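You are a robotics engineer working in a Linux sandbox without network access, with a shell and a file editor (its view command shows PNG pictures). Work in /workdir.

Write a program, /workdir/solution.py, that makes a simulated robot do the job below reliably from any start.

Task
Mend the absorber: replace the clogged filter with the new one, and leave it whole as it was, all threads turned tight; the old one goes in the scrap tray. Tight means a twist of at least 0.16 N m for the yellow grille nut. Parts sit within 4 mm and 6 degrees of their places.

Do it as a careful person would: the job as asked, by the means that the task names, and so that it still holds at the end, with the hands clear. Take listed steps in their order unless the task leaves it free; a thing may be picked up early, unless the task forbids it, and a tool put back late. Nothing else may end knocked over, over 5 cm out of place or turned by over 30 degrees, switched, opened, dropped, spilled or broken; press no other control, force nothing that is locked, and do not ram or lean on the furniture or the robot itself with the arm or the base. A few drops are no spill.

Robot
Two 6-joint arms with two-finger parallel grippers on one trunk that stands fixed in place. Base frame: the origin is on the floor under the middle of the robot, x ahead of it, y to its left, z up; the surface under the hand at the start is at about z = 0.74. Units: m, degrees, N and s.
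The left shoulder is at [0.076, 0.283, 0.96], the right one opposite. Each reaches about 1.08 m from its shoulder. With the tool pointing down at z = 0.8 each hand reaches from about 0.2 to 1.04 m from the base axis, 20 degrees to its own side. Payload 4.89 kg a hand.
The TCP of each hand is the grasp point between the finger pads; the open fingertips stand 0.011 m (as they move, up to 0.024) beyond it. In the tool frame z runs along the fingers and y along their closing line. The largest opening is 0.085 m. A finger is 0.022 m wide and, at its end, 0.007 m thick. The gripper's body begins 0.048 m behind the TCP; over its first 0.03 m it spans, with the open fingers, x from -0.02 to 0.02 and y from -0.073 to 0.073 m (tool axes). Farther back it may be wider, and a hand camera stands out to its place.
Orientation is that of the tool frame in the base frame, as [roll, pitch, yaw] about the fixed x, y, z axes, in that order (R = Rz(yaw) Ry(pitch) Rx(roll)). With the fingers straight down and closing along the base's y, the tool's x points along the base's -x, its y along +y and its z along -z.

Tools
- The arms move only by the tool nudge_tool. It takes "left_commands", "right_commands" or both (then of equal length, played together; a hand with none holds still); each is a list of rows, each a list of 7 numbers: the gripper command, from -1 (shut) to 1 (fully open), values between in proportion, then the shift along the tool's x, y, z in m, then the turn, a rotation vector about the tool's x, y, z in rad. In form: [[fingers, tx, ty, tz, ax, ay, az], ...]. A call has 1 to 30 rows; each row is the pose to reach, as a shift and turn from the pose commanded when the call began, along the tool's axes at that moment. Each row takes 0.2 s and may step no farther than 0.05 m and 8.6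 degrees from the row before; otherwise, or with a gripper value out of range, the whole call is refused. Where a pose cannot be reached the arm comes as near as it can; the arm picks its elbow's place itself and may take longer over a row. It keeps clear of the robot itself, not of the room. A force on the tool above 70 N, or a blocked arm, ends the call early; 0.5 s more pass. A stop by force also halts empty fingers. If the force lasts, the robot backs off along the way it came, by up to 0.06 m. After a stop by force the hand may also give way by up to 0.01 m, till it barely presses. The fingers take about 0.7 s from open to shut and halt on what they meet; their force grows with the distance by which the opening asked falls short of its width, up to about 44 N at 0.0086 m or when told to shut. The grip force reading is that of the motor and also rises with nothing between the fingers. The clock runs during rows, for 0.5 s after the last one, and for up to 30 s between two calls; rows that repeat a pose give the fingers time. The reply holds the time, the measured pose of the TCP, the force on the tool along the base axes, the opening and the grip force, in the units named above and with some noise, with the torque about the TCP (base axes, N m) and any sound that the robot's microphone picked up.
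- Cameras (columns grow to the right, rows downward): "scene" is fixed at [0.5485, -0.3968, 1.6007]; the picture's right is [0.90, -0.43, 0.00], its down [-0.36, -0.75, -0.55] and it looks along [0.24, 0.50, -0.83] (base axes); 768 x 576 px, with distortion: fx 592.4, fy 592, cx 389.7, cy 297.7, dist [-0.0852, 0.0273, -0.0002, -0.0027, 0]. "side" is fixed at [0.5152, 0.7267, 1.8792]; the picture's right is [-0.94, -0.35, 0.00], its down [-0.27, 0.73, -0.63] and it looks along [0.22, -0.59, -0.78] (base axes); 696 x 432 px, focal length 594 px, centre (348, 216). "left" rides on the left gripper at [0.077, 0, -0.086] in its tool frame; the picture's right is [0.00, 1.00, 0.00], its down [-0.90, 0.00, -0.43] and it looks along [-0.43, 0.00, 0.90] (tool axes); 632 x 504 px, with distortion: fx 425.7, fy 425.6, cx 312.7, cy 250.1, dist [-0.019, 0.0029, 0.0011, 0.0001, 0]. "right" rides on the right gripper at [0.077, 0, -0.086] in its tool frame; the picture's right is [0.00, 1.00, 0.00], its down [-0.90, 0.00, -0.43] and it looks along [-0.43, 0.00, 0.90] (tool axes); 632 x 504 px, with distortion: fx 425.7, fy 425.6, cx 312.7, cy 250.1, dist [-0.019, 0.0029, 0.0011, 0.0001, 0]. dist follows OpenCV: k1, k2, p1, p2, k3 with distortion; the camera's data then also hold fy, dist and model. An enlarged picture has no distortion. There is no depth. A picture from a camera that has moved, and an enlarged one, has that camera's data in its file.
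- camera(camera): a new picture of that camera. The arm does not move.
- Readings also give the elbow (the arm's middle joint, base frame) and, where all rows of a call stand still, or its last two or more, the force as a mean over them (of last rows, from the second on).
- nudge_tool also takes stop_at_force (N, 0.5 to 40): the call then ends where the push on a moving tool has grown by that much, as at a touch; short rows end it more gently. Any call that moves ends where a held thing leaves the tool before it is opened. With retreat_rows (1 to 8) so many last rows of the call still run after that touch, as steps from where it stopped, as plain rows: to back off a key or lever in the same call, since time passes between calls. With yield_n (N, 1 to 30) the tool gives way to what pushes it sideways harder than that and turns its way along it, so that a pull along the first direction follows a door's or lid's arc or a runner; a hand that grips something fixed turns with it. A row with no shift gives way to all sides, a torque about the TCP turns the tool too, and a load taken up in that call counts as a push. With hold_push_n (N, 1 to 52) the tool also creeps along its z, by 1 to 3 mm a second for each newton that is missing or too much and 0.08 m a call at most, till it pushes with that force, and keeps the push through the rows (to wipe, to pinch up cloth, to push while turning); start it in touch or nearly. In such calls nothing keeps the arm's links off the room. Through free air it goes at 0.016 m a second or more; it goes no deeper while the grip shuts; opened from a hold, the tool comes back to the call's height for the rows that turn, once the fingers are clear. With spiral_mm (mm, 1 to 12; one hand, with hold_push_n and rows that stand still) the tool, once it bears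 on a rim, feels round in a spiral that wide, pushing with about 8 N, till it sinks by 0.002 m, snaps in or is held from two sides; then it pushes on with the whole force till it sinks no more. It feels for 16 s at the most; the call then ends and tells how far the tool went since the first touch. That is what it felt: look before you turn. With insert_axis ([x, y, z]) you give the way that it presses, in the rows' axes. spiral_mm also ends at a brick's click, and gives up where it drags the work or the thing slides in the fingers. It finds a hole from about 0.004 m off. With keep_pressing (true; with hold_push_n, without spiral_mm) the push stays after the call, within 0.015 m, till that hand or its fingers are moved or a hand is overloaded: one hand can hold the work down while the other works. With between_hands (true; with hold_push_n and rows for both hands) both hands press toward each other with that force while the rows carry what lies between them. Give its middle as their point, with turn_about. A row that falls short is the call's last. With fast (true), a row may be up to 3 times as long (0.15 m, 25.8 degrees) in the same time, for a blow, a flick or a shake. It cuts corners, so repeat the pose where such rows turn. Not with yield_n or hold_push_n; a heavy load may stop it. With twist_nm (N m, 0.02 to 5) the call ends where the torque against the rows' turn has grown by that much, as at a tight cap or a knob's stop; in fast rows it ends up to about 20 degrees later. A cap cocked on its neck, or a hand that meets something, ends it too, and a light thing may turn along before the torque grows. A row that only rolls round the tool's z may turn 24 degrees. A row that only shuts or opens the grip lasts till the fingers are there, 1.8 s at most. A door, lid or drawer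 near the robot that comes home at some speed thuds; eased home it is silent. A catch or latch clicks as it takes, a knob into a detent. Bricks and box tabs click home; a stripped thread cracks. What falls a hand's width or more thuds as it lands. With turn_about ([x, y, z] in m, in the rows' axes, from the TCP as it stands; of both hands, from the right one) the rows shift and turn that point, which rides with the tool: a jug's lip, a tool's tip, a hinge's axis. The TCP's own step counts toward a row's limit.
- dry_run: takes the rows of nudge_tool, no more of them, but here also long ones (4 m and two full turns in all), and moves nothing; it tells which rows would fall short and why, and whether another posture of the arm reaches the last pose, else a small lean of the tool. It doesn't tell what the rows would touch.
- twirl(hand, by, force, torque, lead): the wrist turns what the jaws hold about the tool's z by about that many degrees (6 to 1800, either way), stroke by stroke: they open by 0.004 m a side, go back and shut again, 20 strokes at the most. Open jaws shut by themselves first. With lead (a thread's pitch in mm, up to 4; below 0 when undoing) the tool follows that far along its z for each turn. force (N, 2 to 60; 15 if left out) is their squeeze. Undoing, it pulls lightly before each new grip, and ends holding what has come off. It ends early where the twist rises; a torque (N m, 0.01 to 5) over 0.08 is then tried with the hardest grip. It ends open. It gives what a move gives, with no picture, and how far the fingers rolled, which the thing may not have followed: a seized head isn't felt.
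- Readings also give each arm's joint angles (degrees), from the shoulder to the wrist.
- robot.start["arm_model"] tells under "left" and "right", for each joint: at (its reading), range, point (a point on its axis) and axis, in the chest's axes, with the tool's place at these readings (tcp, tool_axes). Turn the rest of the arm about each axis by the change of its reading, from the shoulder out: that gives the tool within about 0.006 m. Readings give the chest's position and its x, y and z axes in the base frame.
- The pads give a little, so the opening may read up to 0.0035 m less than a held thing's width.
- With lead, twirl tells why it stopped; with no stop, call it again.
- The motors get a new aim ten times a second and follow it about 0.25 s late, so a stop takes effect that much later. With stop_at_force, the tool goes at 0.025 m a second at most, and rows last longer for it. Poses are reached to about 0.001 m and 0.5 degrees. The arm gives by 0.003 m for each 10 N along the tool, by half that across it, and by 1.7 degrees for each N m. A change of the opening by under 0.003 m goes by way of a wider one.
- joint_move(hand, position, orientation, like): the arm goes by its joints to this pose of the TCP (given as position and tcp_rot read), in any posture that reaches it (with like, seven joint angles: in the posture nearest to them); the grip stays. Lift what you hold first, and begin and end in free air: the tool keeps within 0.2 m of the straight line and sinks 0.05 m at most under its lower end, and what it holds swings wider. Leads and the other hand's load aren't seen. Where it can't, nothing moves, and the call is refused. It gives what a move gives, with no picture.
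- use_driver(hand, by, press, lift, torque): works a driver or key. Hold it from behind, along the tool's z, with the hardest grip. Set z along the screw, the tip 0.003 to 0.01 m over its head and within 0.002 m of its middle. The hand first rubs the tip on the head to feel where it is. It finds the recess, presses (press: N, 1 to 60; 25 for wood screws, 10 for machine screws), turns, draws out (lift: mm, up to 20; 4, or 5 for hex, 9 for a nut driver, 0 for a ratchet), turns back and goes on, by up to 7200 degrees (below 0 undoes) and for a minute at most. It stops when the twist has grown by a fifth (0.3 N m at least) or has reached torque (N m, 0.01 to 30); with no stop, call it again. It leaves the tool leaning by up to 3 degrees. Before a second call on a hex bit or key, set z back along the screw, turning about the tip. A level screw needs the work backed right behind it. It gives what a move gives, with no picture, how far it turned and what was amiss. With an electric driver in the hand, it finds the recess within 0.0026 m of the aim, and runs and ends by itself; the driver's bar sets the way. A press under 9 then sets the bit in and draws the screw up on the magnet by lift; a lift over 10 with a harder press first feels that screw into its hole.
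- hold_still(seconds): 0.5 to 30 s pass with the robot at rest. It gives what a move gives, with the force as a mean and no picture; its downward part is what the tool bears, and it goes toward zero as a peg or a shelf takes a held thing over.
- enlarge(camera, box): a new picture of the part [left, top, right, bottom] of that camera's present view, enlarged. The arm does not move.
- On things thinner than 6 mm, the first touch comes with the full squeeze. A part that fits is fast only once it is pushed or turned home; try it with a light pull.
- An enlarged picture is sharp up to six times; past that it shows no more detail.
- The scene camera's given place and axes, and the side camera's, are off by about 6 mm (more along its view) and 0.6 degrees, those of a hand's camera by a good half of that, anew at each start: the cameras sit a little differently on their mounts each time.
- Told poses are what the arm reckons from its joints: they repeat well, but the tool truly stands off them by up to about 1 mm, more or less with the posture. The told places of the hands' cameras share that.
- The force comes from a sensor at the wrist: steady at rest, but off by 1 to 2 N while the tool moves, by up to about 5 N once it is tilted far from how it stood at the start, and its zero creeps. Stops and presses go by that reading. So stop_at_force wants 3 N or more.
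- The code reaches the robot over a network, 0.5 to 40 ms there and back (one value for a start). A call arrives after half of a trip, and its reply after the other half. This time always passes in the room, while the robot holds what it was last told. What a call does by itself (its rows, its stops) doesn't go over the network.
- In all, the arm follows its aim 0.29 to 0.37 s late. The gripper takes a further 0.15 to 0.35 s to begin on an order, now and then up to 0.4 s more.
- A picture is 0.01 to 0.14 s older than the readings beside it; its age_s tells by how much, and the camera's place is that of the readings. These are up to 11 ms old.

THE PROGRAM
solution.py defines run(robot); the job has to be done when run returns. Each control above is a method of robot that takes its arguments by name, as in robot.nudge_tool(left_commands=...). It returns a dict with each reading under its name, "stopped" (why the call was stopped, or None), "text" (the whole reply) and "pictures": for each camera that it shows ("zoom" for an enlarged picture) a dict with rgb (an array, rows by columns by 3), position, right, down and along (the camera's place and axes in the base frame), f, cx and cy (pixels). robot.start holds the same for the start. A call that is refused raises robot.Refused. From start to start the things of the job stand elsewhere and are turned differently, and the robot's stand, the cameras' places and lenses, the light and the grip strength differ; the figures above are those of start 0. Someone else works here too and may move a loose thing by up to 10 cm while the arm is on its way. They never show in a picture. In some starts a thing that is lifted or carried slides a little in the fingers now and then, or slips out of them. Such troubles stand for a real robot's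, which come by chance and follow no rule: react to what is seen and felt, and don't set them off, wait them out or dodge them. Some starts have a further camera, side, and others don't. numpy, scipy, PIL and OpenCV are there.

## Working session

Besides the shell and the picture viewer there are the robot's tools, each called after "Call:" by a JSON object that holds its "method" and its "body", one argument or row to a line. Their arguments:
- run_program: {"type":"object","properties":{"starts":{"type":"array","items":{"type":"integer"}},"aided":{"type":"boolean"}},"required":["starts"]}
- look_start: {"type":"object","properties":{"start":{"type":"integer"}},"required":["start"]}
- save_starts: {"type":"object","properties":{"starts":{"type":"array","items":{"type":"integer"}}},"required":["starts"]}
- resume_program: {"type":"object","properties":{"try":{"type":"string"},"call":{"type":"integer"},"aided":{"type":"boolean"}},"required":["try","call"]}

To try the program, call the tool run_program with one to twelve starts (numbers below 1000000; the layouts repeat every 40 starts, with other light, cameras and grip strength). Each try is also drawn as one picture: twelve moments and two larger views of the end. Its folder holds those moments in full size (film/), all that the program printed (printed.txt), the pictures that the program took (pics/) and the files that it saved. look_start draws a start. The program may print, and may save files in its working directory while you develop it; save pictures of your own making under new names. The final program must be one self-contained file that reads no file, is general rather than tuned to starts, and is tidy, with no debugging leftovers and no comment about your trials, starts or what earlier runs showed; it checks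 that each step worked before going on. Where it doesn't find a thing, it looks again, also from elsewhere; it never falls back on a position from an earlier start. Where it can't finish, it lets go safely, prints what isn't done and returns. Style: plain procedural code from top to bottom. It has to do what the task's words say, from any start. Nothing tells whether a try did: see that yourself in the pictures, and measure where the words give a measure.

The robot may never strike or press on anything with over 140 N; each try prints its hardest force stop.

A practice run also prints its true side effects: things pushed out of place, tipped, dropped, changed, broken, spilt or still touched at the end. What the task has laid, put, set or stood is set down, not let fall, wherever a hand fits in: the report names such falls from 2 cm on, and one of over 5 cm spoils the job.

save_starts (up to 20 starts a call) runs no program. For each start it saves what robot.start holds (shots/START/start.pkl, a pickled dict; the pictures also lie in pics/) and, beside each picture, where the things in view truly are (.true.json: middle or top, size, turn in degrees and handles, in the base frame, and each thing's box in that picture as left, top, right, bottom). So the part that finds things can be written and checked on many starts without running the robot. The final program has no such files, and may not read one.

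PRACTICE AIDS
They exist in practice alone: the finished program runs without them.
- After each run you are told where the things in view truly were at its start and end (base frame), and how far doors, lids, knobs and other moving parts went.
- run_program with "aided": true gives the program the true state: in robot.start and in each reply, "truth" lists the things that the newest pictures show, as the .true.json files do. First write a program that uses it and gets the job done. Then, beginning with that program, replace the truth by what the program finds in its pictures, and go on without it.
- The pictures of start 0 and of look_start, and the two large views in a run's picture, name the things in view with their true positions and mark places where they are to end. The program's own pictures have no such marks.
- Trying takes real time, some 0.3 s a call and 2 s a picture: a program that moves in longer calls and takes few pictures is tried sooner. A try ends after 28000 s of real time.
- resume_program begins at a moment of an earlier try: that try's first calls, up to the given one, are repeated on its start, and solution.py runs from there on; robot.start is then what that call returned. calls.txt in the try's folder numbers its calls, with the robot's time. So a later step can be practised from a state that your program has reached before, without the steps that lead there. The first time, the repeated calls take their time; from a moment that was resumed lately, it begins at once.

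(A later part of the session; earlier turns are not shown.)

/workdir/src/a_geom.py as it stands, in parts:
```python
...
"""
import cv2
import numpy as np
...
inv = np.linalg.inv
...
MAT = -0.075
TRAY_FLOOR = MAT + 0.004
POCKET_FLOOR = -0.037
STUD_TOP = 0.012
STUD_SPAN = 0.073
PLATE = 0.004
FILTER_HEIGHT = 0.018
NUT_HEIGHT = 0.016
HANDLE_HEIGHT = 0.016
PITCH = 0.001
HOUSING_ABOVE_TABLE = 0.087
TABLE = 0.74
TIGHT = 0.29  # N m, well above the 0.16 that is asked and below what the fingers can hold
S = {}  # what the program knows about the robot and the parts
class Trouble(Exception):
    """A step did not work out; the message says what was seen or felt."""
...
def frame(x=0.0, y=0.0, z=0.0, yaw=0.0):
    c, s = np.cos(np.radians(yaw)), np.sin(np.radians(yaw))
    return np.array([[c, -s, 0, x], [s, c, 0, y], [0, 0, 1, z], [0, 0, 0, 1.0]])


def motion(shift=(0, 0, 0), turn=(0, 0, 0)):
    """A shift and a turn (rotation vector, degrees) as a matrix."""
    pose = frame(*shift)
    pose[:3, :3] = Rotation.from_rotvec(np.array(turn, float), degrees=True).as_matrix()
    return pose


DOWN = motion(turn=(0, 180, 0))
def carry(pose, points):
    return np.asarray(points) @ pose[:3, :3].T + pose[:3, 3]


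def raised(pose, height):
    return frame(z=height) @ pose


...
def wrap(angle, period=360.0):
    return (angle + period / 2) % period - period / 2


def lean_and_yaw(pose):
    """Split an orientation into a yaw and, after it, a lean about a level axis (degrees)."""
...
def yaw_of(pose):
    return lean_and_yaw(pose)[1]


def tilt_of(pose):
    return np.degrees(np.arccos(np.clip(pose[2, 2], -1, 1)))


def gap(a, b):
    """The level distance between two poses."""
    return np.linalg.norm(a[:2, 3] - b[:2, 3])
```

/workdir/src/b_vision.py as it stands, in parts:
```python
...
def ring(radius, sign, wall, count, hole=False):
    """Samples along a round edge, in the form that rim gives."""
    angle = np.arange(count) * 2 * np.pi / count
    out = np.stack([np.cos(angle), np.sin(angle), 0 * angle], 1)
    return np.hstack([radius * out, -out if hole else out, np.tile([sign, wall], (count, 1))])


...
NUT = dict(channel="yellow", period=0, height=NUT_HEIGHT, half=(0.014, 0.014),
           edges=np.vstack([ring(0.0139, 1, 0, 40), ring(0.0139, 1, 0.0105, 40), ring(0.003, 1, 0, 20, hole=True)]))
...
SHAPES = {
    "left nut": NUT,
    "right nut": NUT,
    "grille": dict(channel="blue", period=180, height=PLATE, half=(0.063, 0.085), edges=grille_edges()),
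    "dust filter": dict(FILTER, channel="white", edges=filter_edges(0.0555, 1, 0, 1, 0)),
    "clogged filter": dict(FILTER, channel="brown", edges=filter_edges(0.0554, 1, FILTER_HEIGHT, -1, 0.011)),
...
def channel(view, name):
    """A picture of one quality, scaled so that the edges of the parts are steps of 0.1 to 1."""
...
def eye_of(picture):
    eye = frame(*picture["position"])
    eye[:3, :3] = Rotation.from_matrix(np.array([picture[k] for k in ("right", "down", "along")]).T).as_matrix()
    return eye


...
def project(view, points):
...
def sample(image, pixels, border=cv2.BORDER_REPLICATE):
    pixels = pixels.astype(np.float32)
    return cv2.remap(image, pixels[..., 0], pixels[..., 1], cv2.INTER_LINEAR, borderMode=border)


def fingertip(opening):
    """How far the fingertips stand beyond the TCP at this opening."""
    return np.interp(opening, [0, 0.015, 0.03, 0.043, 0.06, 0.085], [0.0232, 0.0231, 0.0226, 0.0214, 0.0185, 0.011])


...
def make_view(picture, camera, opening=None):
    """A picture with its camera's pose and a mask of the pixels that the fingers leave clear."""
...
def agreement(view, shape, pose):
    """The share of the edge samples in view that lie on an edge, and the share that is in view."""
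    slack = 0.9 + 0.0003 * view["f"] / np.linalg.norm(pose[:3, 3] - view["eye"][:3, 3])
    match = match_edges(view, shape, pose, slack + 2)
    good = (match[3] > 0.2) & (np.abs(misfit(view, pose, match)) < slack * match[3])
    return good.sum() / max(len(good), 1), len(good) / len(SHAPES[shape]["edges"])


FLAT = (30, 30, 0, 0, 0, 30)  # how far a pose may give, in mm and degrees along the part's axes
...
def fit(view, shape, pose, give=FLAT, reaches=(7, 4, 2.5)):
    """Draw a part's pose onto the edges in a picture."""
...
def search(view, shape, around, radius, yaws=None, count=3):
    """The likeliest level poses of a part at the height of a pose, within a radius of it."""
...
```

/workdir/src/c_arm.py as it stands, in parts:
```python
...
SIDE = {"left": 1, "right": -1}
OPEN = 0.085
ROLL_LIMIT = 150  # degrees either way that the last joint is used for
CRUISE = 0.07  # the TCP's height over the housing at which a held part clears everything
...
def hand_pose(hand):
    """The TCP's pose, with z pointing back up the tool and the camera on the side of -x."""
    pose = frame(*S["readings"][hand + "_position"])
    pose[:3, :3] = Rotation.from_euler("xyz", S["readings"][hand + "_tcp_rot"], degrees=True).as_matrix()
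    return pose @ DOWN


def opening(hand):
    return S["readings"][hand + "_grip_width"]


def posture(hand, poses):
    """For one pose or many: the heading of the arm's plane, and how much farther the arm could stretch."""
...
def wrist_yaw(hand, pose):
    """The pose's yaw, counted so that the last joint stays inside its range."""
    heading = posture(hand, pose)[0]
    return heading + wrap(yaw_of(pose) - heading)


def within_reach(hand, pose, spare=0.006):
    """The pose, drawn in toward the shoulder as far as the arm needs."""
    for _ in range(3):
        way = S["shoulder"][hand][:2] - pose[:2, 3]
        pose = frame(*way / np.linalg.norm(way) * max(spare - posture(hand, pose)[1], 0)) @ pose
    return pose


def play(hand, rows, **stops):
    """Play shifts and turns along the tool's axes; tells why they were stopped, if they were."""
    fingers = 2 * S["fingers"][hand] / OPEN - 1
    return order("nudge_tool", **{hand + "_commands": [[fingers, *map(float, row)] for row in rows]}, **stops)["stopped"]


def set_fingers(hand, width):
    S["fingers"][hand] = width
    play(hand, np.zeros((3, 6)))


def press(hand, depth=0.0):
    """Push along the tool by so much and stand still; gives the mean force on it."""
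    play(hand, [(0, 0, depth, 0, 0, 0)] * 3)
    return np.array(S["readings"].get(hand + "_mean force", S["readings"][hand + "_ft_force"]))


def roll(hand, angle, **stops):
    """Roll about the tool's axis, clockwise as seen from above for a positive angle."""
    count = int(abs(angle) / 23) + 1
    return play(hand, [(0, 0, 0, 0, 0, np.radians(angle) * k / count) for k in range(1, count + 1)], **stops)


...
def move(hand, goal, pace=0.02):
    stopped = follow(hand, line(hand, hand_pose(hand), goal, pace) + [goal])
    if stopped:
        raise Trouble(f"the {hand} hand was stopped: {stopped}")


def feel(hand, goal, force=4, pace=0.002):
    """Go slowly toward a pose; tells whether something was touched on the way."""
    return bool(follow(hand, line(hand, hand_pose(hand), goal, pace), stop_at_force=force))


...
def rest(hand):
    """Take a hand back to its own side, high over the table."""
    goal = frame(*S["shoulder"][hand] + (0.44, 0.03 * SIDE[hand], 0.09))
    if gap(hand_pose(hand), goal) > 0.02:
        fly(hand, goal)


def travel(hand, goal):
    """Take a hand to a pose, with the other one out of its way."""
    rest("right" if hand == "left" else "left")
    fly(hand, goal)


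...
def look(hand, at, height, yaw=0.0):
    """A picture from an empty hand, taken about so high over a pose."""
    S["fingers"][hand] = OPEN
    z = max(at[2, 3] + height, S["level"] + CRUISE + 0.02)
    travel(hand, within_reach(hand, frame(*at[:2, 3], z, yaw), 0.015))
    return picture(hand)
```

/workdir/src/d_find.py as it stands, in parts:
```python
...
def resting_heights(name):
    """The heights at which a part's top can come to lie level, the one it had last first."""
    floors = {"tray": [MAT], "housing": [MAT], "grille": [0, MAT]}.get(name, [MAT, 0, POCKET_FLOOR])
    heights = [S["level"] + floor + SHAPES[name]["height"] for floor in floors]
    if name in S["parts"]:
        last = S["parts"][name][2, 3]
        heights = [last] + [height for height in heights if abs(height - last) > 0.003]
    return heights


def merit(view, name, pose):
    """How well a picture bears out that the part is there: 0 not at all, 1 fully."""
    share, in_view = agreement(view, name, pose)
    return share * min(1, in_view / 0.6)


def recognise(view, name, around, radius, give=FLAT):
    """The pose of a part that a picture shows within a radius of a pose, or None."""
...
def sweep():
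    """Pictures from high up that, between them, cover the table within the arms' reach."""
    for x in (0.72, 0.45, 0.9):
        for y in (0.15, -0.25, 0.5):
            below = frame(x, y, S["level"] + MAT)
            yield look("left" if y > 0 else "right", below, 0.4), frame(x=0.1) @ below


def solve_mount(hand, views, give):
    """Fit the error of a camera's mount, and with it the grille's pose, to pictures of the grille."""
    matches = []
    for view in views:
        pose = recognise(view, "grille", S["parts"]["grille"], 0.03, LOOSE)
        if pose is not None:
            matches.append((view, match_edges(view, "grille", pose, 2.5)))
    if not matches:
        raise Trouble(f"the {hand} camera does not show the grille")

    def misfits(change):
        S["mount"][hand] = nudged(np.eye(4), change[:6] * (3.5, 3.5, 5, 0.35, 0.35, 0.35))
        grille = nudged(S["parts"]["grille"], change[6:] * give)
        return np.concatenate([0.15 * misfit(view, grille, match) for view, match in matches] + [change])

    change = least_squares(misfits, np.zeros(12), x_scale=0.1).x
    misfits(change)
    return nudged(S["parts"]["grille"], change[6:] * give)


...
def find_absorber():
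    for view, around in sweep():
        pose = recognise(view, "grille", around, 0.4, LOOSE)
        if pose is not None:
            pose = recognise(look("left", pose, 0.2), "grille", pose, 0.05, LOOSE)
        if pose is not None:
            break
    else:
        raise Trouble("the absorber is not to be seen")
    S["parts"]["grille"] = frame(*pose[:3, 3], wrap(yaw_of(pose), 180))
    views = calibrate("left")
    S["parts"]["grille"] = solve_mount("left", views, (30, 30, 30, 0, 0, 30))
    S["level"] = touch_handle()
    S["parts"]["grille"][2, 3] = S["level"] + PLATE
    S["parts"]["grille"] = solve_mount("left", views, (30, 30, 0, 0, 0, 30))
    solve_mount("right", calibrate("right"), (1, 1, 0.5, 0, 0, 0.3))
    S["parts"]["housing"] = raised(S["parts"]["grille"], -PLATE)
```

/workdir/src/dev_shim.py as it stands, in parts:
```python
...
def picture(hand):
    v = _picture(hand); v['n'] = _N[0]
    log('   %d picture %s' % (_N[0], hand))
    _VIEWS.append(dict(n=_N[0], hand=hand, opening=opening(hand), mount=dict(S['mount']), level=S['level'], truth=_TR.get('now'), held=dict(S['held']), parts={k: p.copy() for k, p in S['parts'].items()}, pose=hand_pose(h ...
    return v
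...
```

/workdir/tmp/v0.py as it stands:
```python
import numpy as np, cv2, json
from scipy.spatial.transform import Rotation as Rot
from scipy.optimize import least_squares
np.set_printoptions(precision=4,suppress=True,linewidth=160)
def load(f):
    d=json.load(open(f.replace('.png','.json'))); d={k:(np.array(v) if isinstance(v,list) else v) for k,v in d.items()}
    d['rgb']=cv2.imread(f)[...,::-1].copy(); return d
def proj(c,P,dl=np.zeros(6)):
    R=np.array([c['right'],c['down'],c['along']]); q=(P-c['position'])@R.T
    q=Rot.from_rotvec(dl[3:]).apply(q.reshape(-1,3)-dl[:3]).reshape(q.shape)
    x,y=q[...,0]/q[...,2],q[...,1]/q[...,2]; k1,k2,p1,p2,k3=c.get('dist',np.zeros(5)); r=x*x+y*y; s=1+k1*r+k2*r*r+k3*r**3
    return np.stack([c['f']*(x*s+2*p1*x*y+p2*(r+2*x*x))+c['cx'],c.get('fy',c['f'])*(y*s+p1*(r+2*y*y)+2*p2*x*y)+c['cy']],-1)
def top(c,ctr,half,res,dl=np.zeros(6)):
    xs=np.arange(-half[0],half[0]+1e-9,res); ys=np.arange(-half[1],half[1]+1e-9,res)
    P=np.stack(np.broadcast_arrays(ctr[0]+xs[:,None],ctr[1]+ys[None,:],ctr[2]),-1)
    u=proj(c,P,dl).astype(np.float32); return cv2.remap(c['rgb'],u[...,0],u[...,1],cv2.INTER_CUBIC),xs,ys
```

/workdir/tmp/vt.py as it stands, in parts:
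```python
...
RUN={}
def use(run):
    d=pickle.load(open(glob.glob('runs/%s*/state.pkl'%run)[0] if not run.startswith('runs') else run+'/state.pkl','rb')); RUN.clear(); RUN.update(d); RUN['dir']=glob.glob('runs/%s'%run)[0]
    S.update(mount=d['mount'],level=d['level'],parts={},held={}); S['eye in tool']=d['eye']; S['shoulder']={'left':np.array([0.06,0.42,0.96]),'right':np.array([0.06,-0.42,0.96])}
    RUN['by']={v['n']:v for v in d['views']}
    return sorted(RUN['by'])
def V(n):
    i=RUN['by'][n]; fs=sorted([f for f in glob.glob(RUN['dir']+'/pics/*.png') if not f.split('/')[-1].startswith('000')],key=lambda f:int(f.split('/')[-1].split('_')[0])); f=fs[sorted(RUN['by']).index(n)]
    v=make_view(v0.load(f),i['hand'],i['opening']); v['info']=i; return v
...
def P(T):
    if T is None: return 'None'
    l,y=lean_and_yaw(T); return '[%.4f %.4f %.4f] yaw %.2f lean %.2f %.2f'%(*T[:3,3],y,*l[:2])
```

View /workdir/tmp/m.jpg

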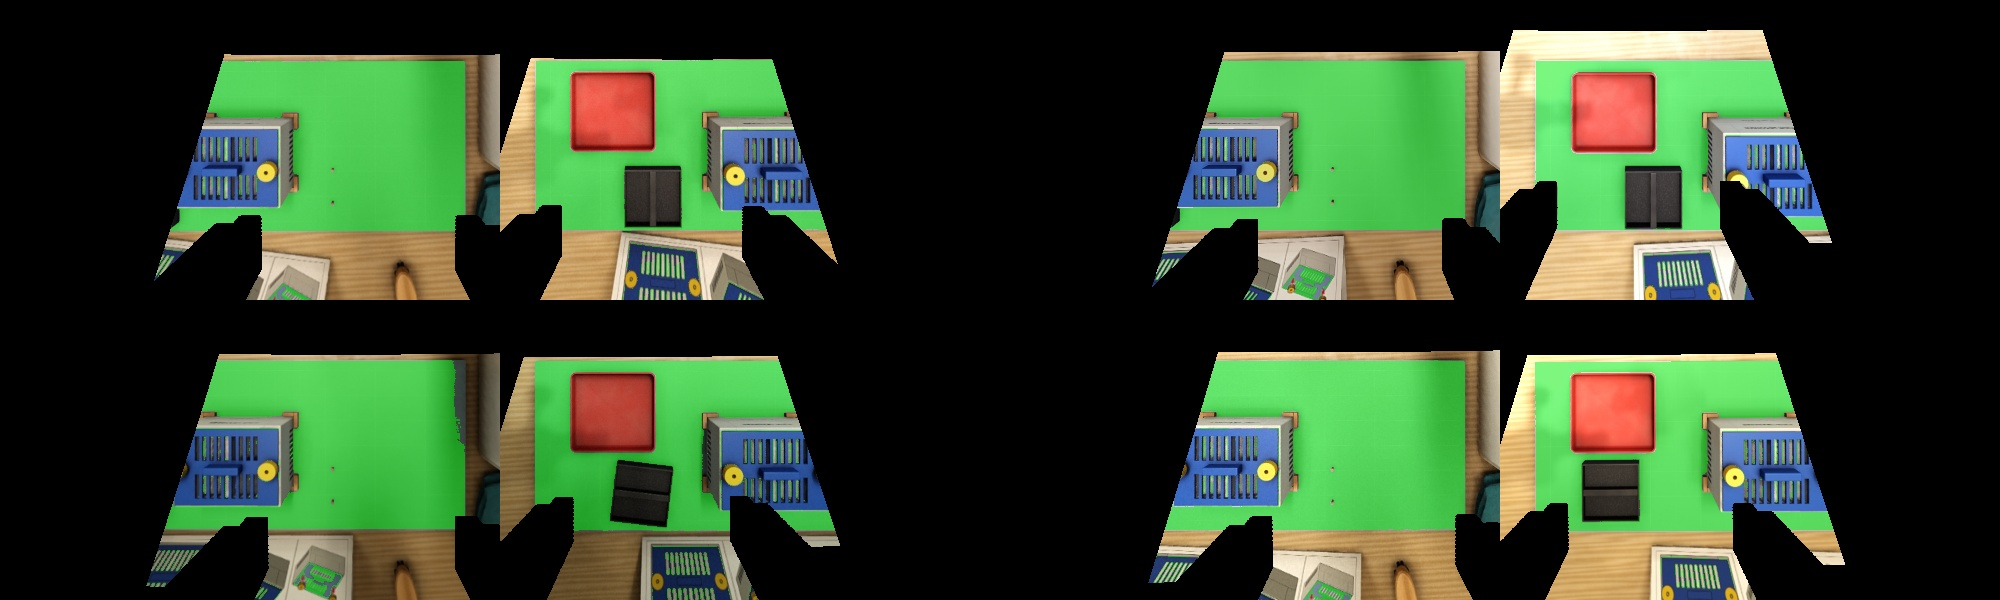

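```bash
cd /workdir; sed -i 's/^STUD_TOP = 0.012/STUD_TOP = 0.0112/' src/a_geom.py
cat > src/e_plan.py <<'EOF'


# ---------------------------------------------------------------- choosing places and grips

# Where parts are best kept while they are out, relative to the housing; the mat decides if they can.
PARKING = {"left nut": (-0.13, 0.04), "right nut": (-0.13, -0.04), "grille": (0.035, 0.28),
           "dust filter": (-0.11, 0.35), "new filter": (-0.1, 0.0), "clogged filter": (-0.1, 0.0)}
SEATS = {"left nut": (0, STUD_SPAN, PLATE + NUT_HEIGHT), "right nut": (0, -STUD_SPAN, PLATE + NUT_HEIGHT),
         "grille": (0, 0, PLATE), "dust filter": (0, 0, POCKET_FLOOR + 2 * FILTER_HEIGHT),
         "new filter": (0, 0, POCKET_FLOOR + FILTER_HEIGHT), "clogged filter": (0, 0, POCKET_FLOOR + FILTER_HEIGHT)}
CELL = 0.002
ROOM = 0.018  # how much wider than a part the fingers open to go round it


def seat(name):
    """Where a part sits in the whole absorber."""
    return S["parts"]["housing"] @ frame(*SEATS[name])


def footprint(points, name, pose, margin):
    return (np.abs(carry(inv(pose), points)[..., :2]) < np.add(SHAPES[name]["half"], margin)).all(-1)


def map_mat(views):
    """Note which cells of the surface round the housing look like bare mat."""
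    x, y = np.meshgrid(np.arange(-0.3, 0.3, CELL), np.arange(-0.5, 0.5, CELL), indexing="ij")
    S["cells"] = carry(S["parts"]["housing"], np.stack([x, y, 0 * x + MAT], -1))
    S["bare"] = np.zeros(x.shape, bool)
    for view in views:
        pixels = project(view, S["cells"])
        bare = sample(view["clear"], pixels, cv2.BORDER_CONSTANT) > 0.99
        near = bare & (np.abs(x) < 0.16) & (np.abs(y) < 0.4)
        for quality, tolerance in (("blue", 0.1), ("black", 0.5)):
            values = sample(channel(view, quality), pixels)
            bare &= np.abs(values - np.median(values[near])) < tolerance
        S["bare"] |= bare
    for name in ("tray", "new filter"):
        S["bare"] |= footprint(S["cells"], name, S["parts"][name], 0.008)


def free_spots(name):
    """The poses in which a part can lie on the mat with room round it."""
    free = S["bare"].copy()
    for other, pose in S["parts"].items():
        if other != name:
            free &= ~footprint(S["cells"], other, pose, 0.002)
    x, y = np.meshgrid(*[np.arange(-65, 66) * CELL] * 2, indexing="ij")
    spots = []
    for yaw in np.arange(0, 180, 30) + yaw_of(S["parts"]["housing"]):
        outline = footprint(np.stack([x, y, 0 * x], -1), name, frame(yaw=yaw - yaw_of(S["parts"]["housing"])),
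                            0.02 if "nut" in name else 0.009)
        misses = cv2.filter2D((~free).astype(np.float32), -1, outline.astype(np.float32))
        for cell in S["cells"][::6, ::6][misses[::6, ::6] < 0.5]:
            spots += [frame(*cell[:2], S["level"] + MAT + SHAPES[name]["height"], yaw + flip) for flip in (0, 180)]
    return np.array(spots).reshape(-1, 4, 4)


def destinations(name, place):
    """The poses that a part may take at a place, and what each costs."""
    if place == "mat":
        poses = free_spots(name)
        above = frame(z=0.06) @ poses
        poses = poses[np.maximum(posture("left", above)[1], posture("right", above)[1]) > 0.01]
        if name != "clogged filter":
            poses = poses[posture(fitter(name), frame(z=0.06) @ poses)[1] > 0.005]
        wish = carry(S["parts"]["housing"], (*PARKING[name], 0))
        costs = 20 * np.linalg.norm(poses[:, :2, 3] - wish[:2], axis=1)
    elif place == "tray":
        floor = raised(S["parts"]["tray"], TRAY_FLOOR - MAT + FILTER_HEIGHT - SHAPES["tray"]["height"])
        poses, costs = np.array([floor @ frame(yaw=yaw) for yaw in (0, 90, 180, 270)]), np.zeros(4)
    elif "nut" in name:
        poses, costs = np.array([seat(name) @ frame(yaw=yaw) for yaw in range(0, 360, 30)]), np.zeros(12)
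    else:
        poses, costs = np.array([seat(name), seat(name) @ frame(yaw=180)]), np.array([0, 2.0])
    return poses, costs + 0.5 * (1 - poses[:, :3, 0] @ S["parts"][name][:3, 0])


def fitter(name):
    """The hand that fits a part: the left one, unless the right one reaches its seat better."""
    spare = {hand: posture(hand, raised(seat(name), 0.03))[1] for hand in SIDE}
    return "left" if spare["left"] > min(0.006, spare["right"]) else "right"


def grips(name):
    """The ways to hold a part: the hand's pose on it, the width between the fingers, and a cost."""
    if "nut" in name:
        lines = [(frame(yaw=yaw), 0.028, 0.013, (0,), 0) for yaw in range(0, 180, 30)]
    elif name == "grille":
        lines = [(frame(z=HANDLE_HEIGHT, yaw=90), 0.0128, 0.013, (0, -0.012, 0.012), 0)]
    else:
        lines = [(frame(), 0.012, 0.0095, (0, -0.015, 0.015, -0.03, 0.03), 0)]
        lines += [(frame(yaw=yaw) @ frame(y=0.0535), 0.003, 0.0095, (-0.03, 0.03), 6) for yaw in (0, 90, 180, 270)]
    ways = []
    for middle, width, depth, offsets, cost in lines:
        for flip, offset, lean in product((0, 180), offsets, range(-35, 36, 5)):
            tips = middle @ frame(yaw=flip) @ frame(x=offset, z=0.011 * abs(np.sin(np.radians(lean))) - depth)
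            ways.append(dict(pose=tips @ motion(turn=(0, lean, 0)) @ frame(z=fingertip(width)), width=width,
                             lean=abs(lean), cost=cost + 50 * abs(offset) + 0.15 * abs(lean)))
    return ways


def hand_corners(width):
    """Corners of the fingers, the gripper, its camera and the wrist, in the hand's frame."""
    half = (width + ROOM) / 2
    pairs = [(0.011, half + 0.008, -0.023), (0.016, half + 0.03, 0.015), (0.02, 0.073, 0.048), (0.02, 0.03, 0.048),
             (0.045, 0.045, 0.1), (0.06, 0.06, 0.17)]
    corners = [(a * x, b * y, z) for x, y, z in pairs for a in (-1, 1) for b in (-1, 1)]
    return np.array(corners + [(x, y, z) for x, z in ((-0.06, 0.06), (-0.1, 0.07)) for y in (-0.025, 0, 0.025)])


def feasible(hand, poses, name, width):
    """Which of these poses the hand reaches, with room to lift, and without meeting another thing."""
    heading, spare = posture(hand, frame(z=0.005 if "nut" in name else 0.035) @ poses)
    rolls = wrap(np.degrees(np.arctan2(-poses[:, 0, 1], poses[:, 1, 1])) - heading)
    good = (spare > 0.001) & (np.abs(rolls) < ROLL_LIMIT)
    corners = np.einsum("nij,kj->nki", poses[good, :3, :3], hand_corners(width)) + poses[good, None, :3, 3]
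    hit = np.zeros(corners.shape[:2], bool)
    for other, pose in S["parts"].items():
        if other != name:
            local = carry(inv(pose), corners)
            inside = np.abs(local[..., :2]).max(-1) < SHAPES[other].get("hollow", 0)
            hit |= footprint(corners, other, pose, 0.004) & ~inside & (local[..., 2] < 0.0015)
    good[good] = ~hit.any(1)
    return good, 0.5 * (rolls / 90) ** 2 + 150 * np.maximum(0.008 - spare, 0)


def plan(name, place):
    """The easiest way to take a part from where it lies to a place: hand, grip and pose, or None."""
    poses, costs = destinations(name, place)
    lean_limit = 35 if place != "housing" else 0 if "nut" in name else 15
    best, least = None, np.inf
    for grip in sorted(grips(name), key=lambda grip: grip["cost"]):
        for hand in SIDE:
            if grip["lean"] > lean_limit or not len(poses) or grip["cost"] + costs.min() >= least:
                continue
            good, strain = feasible(hand, (S["parts"][name] @ grip["pose"])[None], name, grip["width"])
            if good[0]:
                good, strains = feasible(hand, poses @ grip["pose"], name, grip["width"])
                total = np.where(good, grip["cost"] + strain[0] + strains + costs + 0.5 * (hand == "right"), np.inf)
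                if total.min() < least:
                    best, least = (hand, grip, poses[total.argmin()]), total.min()
    return best
EOF
sed -i 's/^import cv2/from itertools import product\n\nimport cv2/' src/a_geom.py
cat > tmp/t6.py <<'EOF'
exec(open('tmp/vt.py').read())
ns=use('015_start0'); S['parts']={k:p for k,p in RUN['parts'].items() if k in('housing','tray','new filter')}
map_mat([V(ns[-3]),V(ns[-6])]); H0=S['parts']['housing']; rel=carry(inv(H0),S['cells']); bare0=S['bare']&~footprint(S['cells'],'new filter',S['parts']['new filter'],0.02)
bare0|=(rel[...,0]>-0.17)&(rel[...,0]<0.155)&(rel[...,1]>-0.42)&(rel[...,1]<-0.11)
seen=set(); rng=np.random.default_rng(0); jit=float(sys.argv[1]) if len(sys.argv)>1 else 0
for i in range(40):
    th={}
    for f in glob.glob(f'shots/{i}/pics/*.true.json'):
        for t in json.load(open(f))['things']:
            if 'centre' in t: th[t['name']]=t
    g=th['blue grille']['centre']; n=th['new filter']; key=(*g,*n['centre'],n['yaw'])
    if key in seen and not jit: continue
    seen.add(key)
    H=frame(g[0],g[1],0.827); S['level']=0.827; S['cells']=carry(H,rel); S['bare']=bare0
    S['parts']={'housing':H,'tray':H@frame(-0.082,-0.27,MAT+0.022),'new filter':frame(*n['centre'][:2],0.77,wrap(n['yaw']+90,180))}
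    if jit:
        sp=free_spots('new filter'); sp=sp[np.linalg.norm(sp[:,:2,3]-n['centre'][:2],axis=1)<jit]
        if len(sp): S['parts']['new filter']=sp[rng.integers(len(sp))]
    for k in SEATS:
        if k!='new filter': S['parts'][k]=seat(k)
    out=[]; t0=time.time(); nf=S['parts']['new filter']
    for name,place in [('left nut','mat'),('right nut','mat'),('grille','mat'),('dust filter','mat'),('clogged filter','tray'),('new filter','housing'),('dust filter','housing'),('grille','housing'),('right nut','housing'),('left nut','housing')]:
        for k in range(3):
            p=plan(name,place); pl=place
            if p is None: p=plan(name,'mat'); pl='mat'
            if p is None: out.append(name+' NONE'); break
            hand,grip,pose=p; S['parts'][name]=pose; r=inv(H)@pose
            if grip['cost']>0 or hand=='right' or pl!=place or (i==0): out.append('%s>%s %s l%d c%.1f'%(name[:5],pl[:3],hand[0],grip['lean'],grip['cost'])+(' (%.2f %.2f %.0f)'%(*r[:2,3],yaw_of(r)) if pl=='mat' else ''))
            if pl==place: break
    print(i,g[:2],np.round((inv(H)@nf)[:2,3],2),round(yaw_of(nf)),'|'.join(out),'%.1fs'%(time.time()-t0))
EOF
python3 tmp/t6.py
```

```text
0 [0.82, 0.12] [ 0.09 -0.2 ] 0 left >mat l l0 c0.0 (-0.13 0.04 0)|right>mat l l0 c0.0 (-0.13 -0.04 0)|grill>mat l l0 c0.0 (0.04 0.28 60)|dust >mat l l0 c0.0 (-0.08 0.20 -30)|clogg>tra l l0 c0.0|new f>hou r l5 c1.5|dust >hou l l0 c0.0|grill>hou l l0 c0.0|right>hou l l0 c0.0|left >hou l l0 c0.0 2.6s
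1 [0.82, 0.07] [ 0.09 -0.2 ] 0 clogg>tra r l0 c0.0|new f>hou r l0 c0.0 2.5s
2 [0.82, 0.07] [ 0.1  -0.17] 2 clogg>tra r l0 c0.0|new f>hou r l0 c0.8 2.6s
3 [0.87, 0.02] [ 0.08 -0.19] 0 right>mat r l0 c0.0 (-0.13 -0.04 0)|clogg>tra r l5 c0.8|new f>hou r l5 c0.8|right>hou r l0 c0.0 1.7s
4 [0.82, 0.17] [ 0.1  -0.29] 5 new f>hou r l15 c2.2 2.6s
6 [0.82, 0.17] [ 0.07 -0.24] 87 new f>hou r l15 c2.2 2.5s
7 [0.87, 0.12] [ 0.08 -0.2 ] 0 clogg>tra l l5 c0.8|new f>hou r l15 c3.0 2.3s
9 [0.82, 0.12] [ 0.07 -0.18] 5 new f>hou r l5 c1.5 2.4s
11 [0.87, 0.22] [ 0.08 -0.2 ] 0 new f>hou l l15 c2.2 2.3s
12 [0.87, 0.12] [ 0.07 -0.27] -3 clogg>tra l l5 c0.8|new f>hou r l15 c3.0 2.3s
13 [0.82, 0.07] [ 0.08 -0.23] -70 clogg>tra r l0 c0.0|new f>hou r l0 c0.0 2.5s
14 [0.82, 0.22] [ 0.07 -0.22] -80 new f>hou l l5 c1.5 2.3s
17 [0.92, 0.22] [ 0.08 -0.27] 18 new f>mat l l30 c12.0 (-0.11 0.16 0) 2.2s
18 [0.82, 0.22] [ 0.09 -0.2 ] 0 new f>hou l l5 c0.8 2.3s
19 [0.82, 0.07] [ 0.08 -0.22] -82 clogg>tra r l0 c0.0|new f>hou r l0 c0.0 2.6s
20 [0.92, 0.22] [ 0.08 -0.2 ] 0 new f>mat l l25 c4.5 (-0.11 0.16 0) 2.2s
24 [0.82, 0.12] [ 0.08 -0.21] 5 new f>hou r l5 c1.5 2.5s
25 [0.87, 0.17] [ 0.08 -0.2 ] 0 new f>hou l l15 c3.8 2.4s
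26 [0.82, 0.12] [ 0.11 -0.28] 89 new f>hou r l5 c1.5 2.6s
27 [0.82, 0.12] [ 0.08 -0.25] -63 new f>hou r l5 c1.5 2.5s
29 [0.87, 0.07] [ 0.08 -0.22] 83 right>mat l l5 c0.8 (-0.13 -0.04 0)|clogg>tra r l10 c1.5|new f>hou r l10 c1.5|right>hou r l0 c0.0 1.7s
31 [0.87, 0.12] [ 0.07 -0.28] -90 clogg>tra l l5 c0.8|new f>hou r l15 c3.0 2.1s
32 [0.87, 0.07] [ 0.08 -0.23] 79 right>mat l l5 c0.8 (-0.13 -0.04 0)|clogg>tra r l10 c1.5|new f>hou r l10 c1.5|right>hou r l0 c0.0 1.7s
36 [0.87, 0.22] [ 0.09 -0.18] 0 new f>hou l l15 c2.2 2.0s
38 [0.82, 0.02] [ 0.08 -0.26] -1 clogg>tra r l0 c0.0|new f>hou r l0 c0.0 2.4s
39 [0.82, 0.12] [ 0.11 -0.28] -84 new f>hou r l5 c0.8 2.4s
```

```bash
cd /workdir; python3 - <<'EOF'
s=open('src/e_plan.py').read()
s=s.replace("0.5 * (rolls / 90) ** 2","0.2 * (rolls / 90) ** 2")
s=s.replace("return poses, costs + 0.5 * (1 - poses[:, :3, 0] @ S[\"parts\"][name][:3, 0])","return poses, costs + (1 - poses[:, :3, 0] @ S[\"parts\"][name][:3, 0]) * (0.1 if \"nut\" in name else 1)")
open('src/e_plan.py','w').write(s)
s=open('src/d_find.py').read()
s=s.replace('''    floors = {"tray": [MAT], "housing": [MAT], "grille": [0, MAT]}.get(name, [MAT, 0, POCKET_FLOOR])
''','''    floors = [MAT] if name == "housing" else [MAT, 0, -HOUSING_ABOVE_TABLE]
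''')
s=s.replace('''def solve_mount(''','''def remember(name, pose):
    """Note a part's pose; of the turns that look alike, the one nearest to its last is taken."""
    if not SHAPES[name]["period"]:
        pose = pose @ frame(yaw=-yaw_of(pose))
    elif pose[:3, 0] @ S["parts"].get(name, frame())[:3, 0] < 0:
        pose = pose @ frame(yaw=180)
    S["parts"][name] = pose
    return pose


def viewpoints(name, hand):
    """Pictures in which to seek a part, each with where and how far: its last place, then all round."""
    last = S["parts"][name]
    yield look(hand, last, 0.12), last, 0.12
    for height, yaw in ((0.28, 0), (0.2, 90), (0.2, -90)):
        yield look(hand, last, height, yaw), last, 0.25
    for view, around in sweep():
        yield view, around, 0.4


def locate(name, hand=None):
    """Find a part with a hand's camera and note its pose."""
    if hand is None:
        spare = {side: posture(side, frame(*S["parts"][name][:3, 3]))[1] for side in SIDE}
        hand = "left" if spare["left"] > min(-0.04, spare["right"]) else "right"
    for view, around, radius in viewpoints(name, hand):
        pose = recognise(view, name, around, radius)
        if pose is not None:
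            return remember(name, pose)
    raise Trouble(f"the {name} is not to be seen")


def solve_mount(''')
s=s.replace('''    S["parts"]["grille"] = frame(*pose[:3, 3], wrap(yaw_of(pose), 180))
''','''    remember("grille", frame(*pose[:3, 3], yaw_of(pose)))
''')
open('src/d_find.py','w').write(s)
EOF
cat > src/f_hands.py <<'EOF'


# ---------------------------------------------------------------- picking up and setting down

HELD = (30, 30, 10, 15, 15, 30)  # how far a part's pose in the fingers may give
ASIDE = [(0, 0), (0.0015, 0), (-0.0015, 0), (0, 0.0015), (0, -0.0015)]  # successive aims at a tight fit


def gripping(hand, width):
    return max(width - 0.0035, 0.0005) < opening(hand) < width + 0.004


def pick(name, hand, grip):
    """Look once more from close by, grip the part and lift it."""
    S["fingers"][hand] = grip["width"] + ROOM
    travel(hand, within_reach(hand, raised(S["parts"][name] @ grip["pose"], 0.06)))
    view = picture(hand)
    pose = fit(view, name, S["parts"][name], FLAT, (12, 7, 4, 2.5))
    if merit(view, name, pose) < 0.45:
        raise Trouble(f"the {name} is no longer where it was seen")
    goal = remember(name, pose) @ grip["pose"]
    move(hand, raised(goal, 0.025))
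    if feel(hand, goal, 5, 0.003) and hand_pose(hand)[2, 3] > goal[2, 3] + 0.003:
        raise Trouble(f"the fingers met something on their way to the {name}")
    set_fingers(hand, 0)
    if not gripping(hand, grip["width"]):
        raise Trouble(f"the fingers shut to {opening(hand):.4f} m, which is not the {name}")
    lift(name, hand, grip)


def lift(name, hand, grip):
    if feel(hand, within_reach(hand, raised(hand_pose(hand), 0.025), 0.001), 12, 0.005):
        raise Trouble(f"the {name} did not come up with the fingers")
    S["held"][hand] = dict(name=name, width=grip["width"], pose=inv(grip["pose"]))


def in_hand(hand, view):
    """The pose of the held part in the hand, as the picture shows it."""
    held = S["held"][hand]
    name, at = held["name"], view["tool"] @ DOWN
    if not gripping(hand, held["width"]):
        raise Trouble(f"the {name} is not between the fingers")
    best, best_merit = None, 0.5
    for shift, turn in product((0, 0.006, -0.006, 0.012, -0.012), (0, 8, -8, 16, -16)):
        guess = at @ motion((shift, 0, 0), (0, turn, 0)) @ held["pose"]
        pose = fit(view, name, guess, HELD, (14, 8, 4, 2.5))
        share, in_view = agreement(view, name, pose)
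        if share > best_merit and in_view > 0.15:
            best, best_merit = pose, share
        if best_merit > 0.75:
            break
    if best is None:
        raise Trouble(f"the picture does not show how the {name} lies in the fingers")
    held["pose"] = inv(at) @ best
    return held["pose"]


def land(hand, goal, slack):
    """Lower what is held till it rests, giving way to the side; gives its height over the goal."""
    free = press(hand)
    stuck = 0
    while stuck < 3:
        before = hand_pose(hand)[2, 3]
        touched = feel(hand, raised(goal, -0.005))
        at = hand_pose(hand)
        if not touched or at[2, 3] < goal[2, 3] + slack:
            break
        stuck += 1 if at[2, 3] > before - 0.001 else 0.25
        push = (press(hand, 0.001) - free)[:2]
        goal = frame(*at[:2, 3] - goal[:2, 3] + np.clip(0.0003 * push, -0.001, 0.001)) @ goal
    return hand_pose(hand)[2, 3] - goal[2, 3]


def release(hand, width):
    """Open the fingers a little and draw them up."""
    set_fingers(hand, width + ROOM)
    held = S["held"].pop(hand, None)
    if held:
        S["parts"][held["name"]] = hand_pose(hand) @ held["pose"]
    move(hand, within_reach(hand, raised(hand_pose(hand), 0.03), 0.001), 0.01)


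def put(hand, target, place):
    """Set the held part down in a pose, and let go only when it is felt to rest there."""
    held = S["held"][hand]
    name = held["name"]
    rim_height = {"mat": MAT + 0.005, "tray": MAT + 0.022, "housing": STUD_TOP if name == "grille" else 0.002}[place]
    clear = S["level"] + rim_height + SHAPES[name]["height"] + 0.008 - target[2, 3]
    travel(hand, within_reach(hand, raised(target @ inv(held["pose"]), clear + 0.02)))
    for aim in ASIDE if place == "housing" else ASIDE[:1]:
        goal = frame(*aim) @ target @ inv(in_hand(hand, picture(hand)))
        hover = within_reach(hand, raised(goal, clear), 0.0005)
        if feel(hand, hover, 6, 0.005):
            raise Trouble(f"the {name} met something over the {place}")
        if abs(land(hand, goal, 0.002)) < 0.003:
            release(hand, held["width"])
            S["parts"][name] = target
            return
        move(hand, within_reach(hand, raised(goal, clear + 0.005)), 0.005)
    raise Trouble(f"the {name} does not come to rest where it should")


def let_go(hand):
    """After a trouble: set down what a hand still holds, and draw the hand up."""
    held = S["held"].get(hand)
    if held and gripping(hand, held["width"]):
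        spots, costs = destinations(held["name"], "mat")
        good, strains = feasible(hand, spots @ inv(held["pose"]), held["name"], held["width"])
        if good.any():
            spot = spots[np.where(good, costs + strains, np.inf).argmin()]
            travel(hand, within_reach(hand, raised(spot @ inv(held["pose"]), 0.06)))
        at = hand_pose(hand)
        feel(hand, raised(at, S["level"] - HOUSING_ABOVE_TABLE + 0.02 - at[2, 3]), 4, 0.003)
    if held or hand_pose(hand)[2, 3] < S["level"] + CRUISE - 0.01:
        release(hand, min(opening(hand), OPEN - ROOM))


# ---------------------------------------------------------------- the nuts

NUT_GRIP = dict(pose=frame(z=fingertip(0.028) - 0.013), width=0.028)
THREAD = 0.0055  # how far a nut travels between the start of the thread and its seat
STROKE = 2 * ROLL_LIMIT


def over_nut(hand, nut, turn):
    """The upright hand's pose for gripping a nut, with the last joint so far from its middle."""
    pose = frame(*nut[:3, 3]) @ NUT_GRIP["pose"]
    return pose @ frame(yaw=posture(hand, pose)[0] + turn)


def regrip(hand, goal):
    """Open round a nut, roll to the start of a stroke and shut again; gives the twist read when open."""
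    if opening(hand) < NUT_GRIP["width"] + 0.005:
        set_fingers(hand, NUT_GRIP["width"] + 0.012)
    back = wrist_yaw(hand, hand_pose(hand)) - wrist_yaw(hand, goal)
    if abs(back) > 5:
        roll(hand, back)
    move(hand, goal)
    zero = S["readings"][hand + "_torque"][2]
    set_fingers(hand, 0)
    if not gripping(hand, NUT_GRIP["width"]):
        raise Trouble(f"the fingers shut to {opening(hand):.4f} m, which is not the nut")
    return zero


def on_thread(hand):
    """Pull lightly at the gripped nut: does it hold the hand back?"""
    for _ in range(3):
        before = hand_pose(hand)[2, 3]
        press(hand, -0.0015)
        if hand_pose(hand)[2, 3] < before + 0.0006 and S["readings"][hand + "_mean force"][2] < S["weight"] - 2:
            press(hand, 0.001)
            return True
    return False


def unscrew(name, hand):
    """Turn a nut off its stud, stroke by stroke, and lift it."""
    nut = locate(name, hand)
    start = over_nut(hand, nut, -ROLL_LIMIT)
    S["fingers"][hand] = NUT_GRIP["width"] + ROOM
    travel(hand, within_reach(hand, raised(start, 0.022), 0.0005))
    S["weight"] = press(hand)[2]
    if feel(hand, start, 5, 0.003):
        raise Trouble(f"the fingers met something on their way to the {name}")
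    for _ in range(12):
        regrip(hand, over_nut(hand, S["parts"][name], -ROLL_LIMIT))
        stopped = roll(hand, -STROKE)
        if stopped:
            raise Trouble(f"undoing the {name} was stopped: {stopped}")
        S["parts"][name] = raised(S["parts"][name], PITCH * STROKE / 360)
        if not on_thread(hand):
            return lift(name, hand, dict(NUT_GRIP, pose=inv(frame(*hand_pose(hand)[:3, 3])) @ hand_pose(hand) @ NUT_GRIP["pose"]))
    raise Trouble(f"the {name} does not come off")


def find_stud(name, view):
    """The seat of a nut, corrected by where the picture shows the tip of its stud."""
    tip = raised(seat(name), STUD_TOP - PLATE - NUT_HEIGHT)
    for guess in search(view, "stud", tip, 0.005, count=2):
        pose = fit(view, "stud", guess, FLAT, (4, 2.5))
        if merit(view, "stud", pose) > 0.7:
            return frame(*pose[:2, 3], seat(name)[2, 3])
    return seat(name)


def start_thread(name, hand):
    """Set the held nut on its stud and turn it till it is felt to have caught; gives the nut's seat."""
    for aim in ASIDE:
        travel(hand, within_reach(hand, raised(over_nut(hand, seat(name), ROLL_LIMIT), 0.035)))
        view = picture(hand)
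        held, home = in_hand(hand, view), find_stud(name, view)
        if tilt_of(held) > 6 or np.abs(held[:3, 3] + NUT_GRIP["pose"][:3, 3]).max() > 0.003:
            raise Trouble(f"the {name} lies askew in the fingers")
        goal = frame(*aim) @ over_nut(hand, raised(home, THREAD), ROLL_LIMIT) @ inv(frame(*held[:3, 3]) @ NUT_GRIP["pose"])
        move(hand, within_reach(hand, raised(goal, 0.008), 0.0005), 0.01)
        S["weight"] = press(hand)[2]
        if abs(land(hand, goal, 0.001)) < 0.004:
            press(hand, 0.0015)
            roll(hand, STROKE, twist_nm=0.1)
            if on_thread(hand):
                S["held"].pop(hand)
                S["parts"][name] = raised(home, THREAD - PITCH * STROKE / 360)
                return home
    raise Trouble(f"the {name} does not catch on its thread")


def tighten(hand, zero):
    """Turn the gripped nut on in small steps; tells whether the twist has reached TIGHT."""
    twists = [0, 0]
    while min(twists[-2:]) < TIGHT:
        pose = hand_pose(hand)
        at_limit = wrist_yaw(hand, pose) - posture(hand, pose)[0] < -ROLL_LIMIT - 12
        if at_limit or (len(twists) > 14 and np.mean(twists[-3:]) < 0.08):
            return False
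        play(hand, [(0, 0, 0, 0, 0, np.radians(2 if twists[-1] > TIGHT - 0.05 else 5))] * 2)
        twists.append(S["readings"][hand + "_torque"][2] - zero)
    return True


def screw_on(name, hand):
    """Run the held nut down its stud and tighten it."""
    home = start_thread(name, hand)
    angle, snug = STROKE, False
    for _ in range(12):
        S["parts"][name] = raised(home, max(THREAD - PITCH * angle / 360, 0))
        zero = regrip(hand, over_nut(hand, raised(S["parts"][name], 0.0005), ROLL_LIMIT))
        before = wrist_yaw(hand, hand_pose(hand))
        press(hand, 0.0005)
        snug = snug or bool(roll(hand, STROKE, twist_nm=0.1))
        tight = snug and tighten(hand, zero)
        angle += before - wrist_yaw(hand, hand_pose(hand))
        if tight:
            release(hand, NUT_GRIP["width"])
            if PITCH * angle / 360 < THREAD - 0.002:
                raise Trouble(f"the {name} jammed after {angle / 360:.1f} turns")
            S["parts"][name] = home
            return
        snug = snug and S["readings"][hand + "_torque"][2] - zero > 0.08
    raise Trouble(f"the {name} does not get tight")


# ---------------------------------------------------------------- the job

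def in_place(name, place):
    """Look whether a part that was just set down lies where it belongs."""
    if place == "mat":
        return True
    meant = S["parts"][name]
    pose = locate(name)
    if place == "tray":
        return gap(pose, meant) < 0.015 and abs(pose[2, 3] - meant[2, 3]) < 0.003
    return gap(pose, meant) < 0.0035 and abs(pose[2, 3] - meant[2, 3]) < 0.003


def carry_once(name, place):
    """Take a part to a place, or to a spot on the way if no one grip serves; tells if it got there."""
    if "nut" in name and gap(S["parts"][name], seat(name)) < 0.005:
        hand = fitter(name)
        unscrew(name, hand)
        held = S["held"][hand]
        spots, costs = destinations(name, "mat")
        good, strains = feasible(hand, spots @ inv(held["pose"]), name, held["width"])
        if not good.any():
            raise Trouble(f"there is no room on the mat for the {name}")
        put(hand, spots[np.where(good, costs + strains, np.inf).argmin()], "mat")
        return place == "mat"
    if place == "tray":
        locate("tray")
    locate(name)
    way, stop = plan(name, place), place
    if way is None:
        way, stop = plan(name, "mat"), "mat"
    if way is None:
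        raise Trouble(f"neither hand can grip the {name} where it lies")
    hand, grip, target = way
    if stop == "housing" and "nut" not in name:
        target = inv(S["parts"]["housing"]) @ target
        target = locate("housing", hand) @ target
    pick(name, hand, grip)
    if stop == "housing" and "nut" in name:
        screw_on(name, hand)
    else:
        put(hand, target, stop)
    return stop == place and in_place(name, place)


def bring(name, place):
    """Get a part to a place, beginning anew from where it lies whenever something goes wrong."""
    reason = "it did not stay where it was set"
    for _ in range(8):
        try:
            if carry_once(name, place):
                return
        except (Trouble, S["robot"].Refused) as trouble:
            reason = trouble
            print(f"{name}: {trouble}")
            for hand in SIDE:
                let_go(hand)
    raise Trouble(reason)


def survey():
    """Find the absorber, the tray, the new filter and the free room on the mat."""
    find_absorber()
    housing = S["parts"]["housing"]
    for name in ("left nut", "right nut", "dust filter", "clogged filter"):
        S["parts"][name] = seat(name)
    views = []
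    for hand in ("right", "left"):
        beside = housing @ frame(-0.06, 0.22 * SIDE[hand], MAT)
        views.append(look(hand, beside, 0.33))
    for name in ("tray", "new filter"):
        S["parts"][name] = raised(housing, MAT + SHAPES[name]["height"])
        for view in views:
            pose = recognise(view, name, housing, 0.45)
            if pose is not None:
                remember(name, pose)
                break
        else:
            locate(name)
    map_mat(views)


def begin(robot):
    start = robot.start
    S.clear()
    S.update(robot=robot, readings=dict(start), mount={}, parts={}, held={}, level=TABLE + HOUSING_ABOVE_TABLE)
    S["fingers"] = {hand: OPEN for hand in SIDE}
    S["shoulder"] = {hand: np.add(start["chest position"], start["arm_model"][hand]["point"][0]) for hand in SIDE}
    S["eye in tool"] = {hand: inv(hand_pose(hand) @ DOWN) @ eye_of(start["pictures"][hand]) for hand in SIDE}


def run(robot):
    begin(robot)
    steps = [("left nut", "mat"), ("right nut", "mat"), ("grille", "mat"), ("dust filter", "mat"),
             ("clogged filter", "tray"), ("new filter", "housing"), ("dust filter", "housing"),
             ("grille", "housing"), ("right nut", "housing"), ("left nut", "housing")]
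    try:
        survey()
        while steps:
            bring(*steps[0])
            steps.pop(0)
        print("The filter is changed, the absorber is whole and both nuts are tight.")
    except (Trouble, robot.Refused) as trouble:
        print(f"Stopped: {trouble}.")
        print("Not done: " + ", ".join(f"{name} to the {place}" for name, place in steps) + ".")
    for hand in SIDE:
        let_go(hand)
        rest(hand)
EOF
cat > tmp/t2.py <<'EOF'
exec(open('tmp/vt.py').read())
for wall,rad in ((0.0095,0.0139),(0.0105,0.0139),(0.0115,0.0139),(0.0105,0.0141),(0.0115,0.0141)):
  NUT['edges']=np.vstack([ring(rad, 1, 0, 40), ring(rad, 1, wall, 40), ring(0.003, 1, 0, 20, hole=True)]); o=[]
  for r in ('015_start0','015_start29','015_start31','015_start21'):
    ns=use(r); H=RUN['parts']['housing']
    for n,y in ((-1,-0.073),(-2,0.073)):
        v=V(ns[n]); q=inv(H@frame(0,y,0.02))@fit(v,'left nut',H@frame(0,y,0.02),HELD); o.append([*q[:3,3]*1000,*lean_and_yaw(q)[0][:2]])
  use('015_start0'); v=make_view(v0.load('runs/006_start0/pics/034_left.png'),'left',0.0275); Hd=v['tool']@DOWN
  print(wall,rad,np.mean(o,0).round(1),np.std(o,0).round(1),P(inv(Hd)@fit(v,'left nut',Hd@frame(z=-0.012),HELD,(14,8,4,2.5))))
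EOF
python3 tmp/t2.py
```

```text
0.0095 0.0139 [ 0.1 -0.1 -0.2 -0.3 -0.8] [0.3 0.2 0.4 0.5 0.4] [0.0005 0.0005 -0.0127] yaw -0.59 lean 0.77 -1.20
0.0105 0.0139 [ 0.7 -0.1 -1.2 -0.2 -2.1] [0.5 0.2 0.5 0.5 0.4] [0.0018 0.0005 -0.0145] yaw 1.86 lean 0.58 -2.76
0.0115 0.0139 [ 1.2 -0.2 -2.2 -0.1 -3.4] [0.7 0.2 0.7 0.7 0.4] [0.0030 0.0005 -0.0159] yaw 0.82 lean 0.29 -3.67
0.0105 0.0141 [ 1.8 -0.2 -3.4 -0.2 -1.9] [0.6 0.2 0.5 0.6 0.4] [0.0027 0.0005 -0.0157] yaw 3.22 lean 0.05 -2.78
0.0115 0.0141 [ 2.3 -0.2 -4.4 -0.  -3.2] [0.8 0.3 0.7 0.7 0.4] [0.0038 0.0005 -0.0170] yaw 2.98 lean -0.31 -3.62
```

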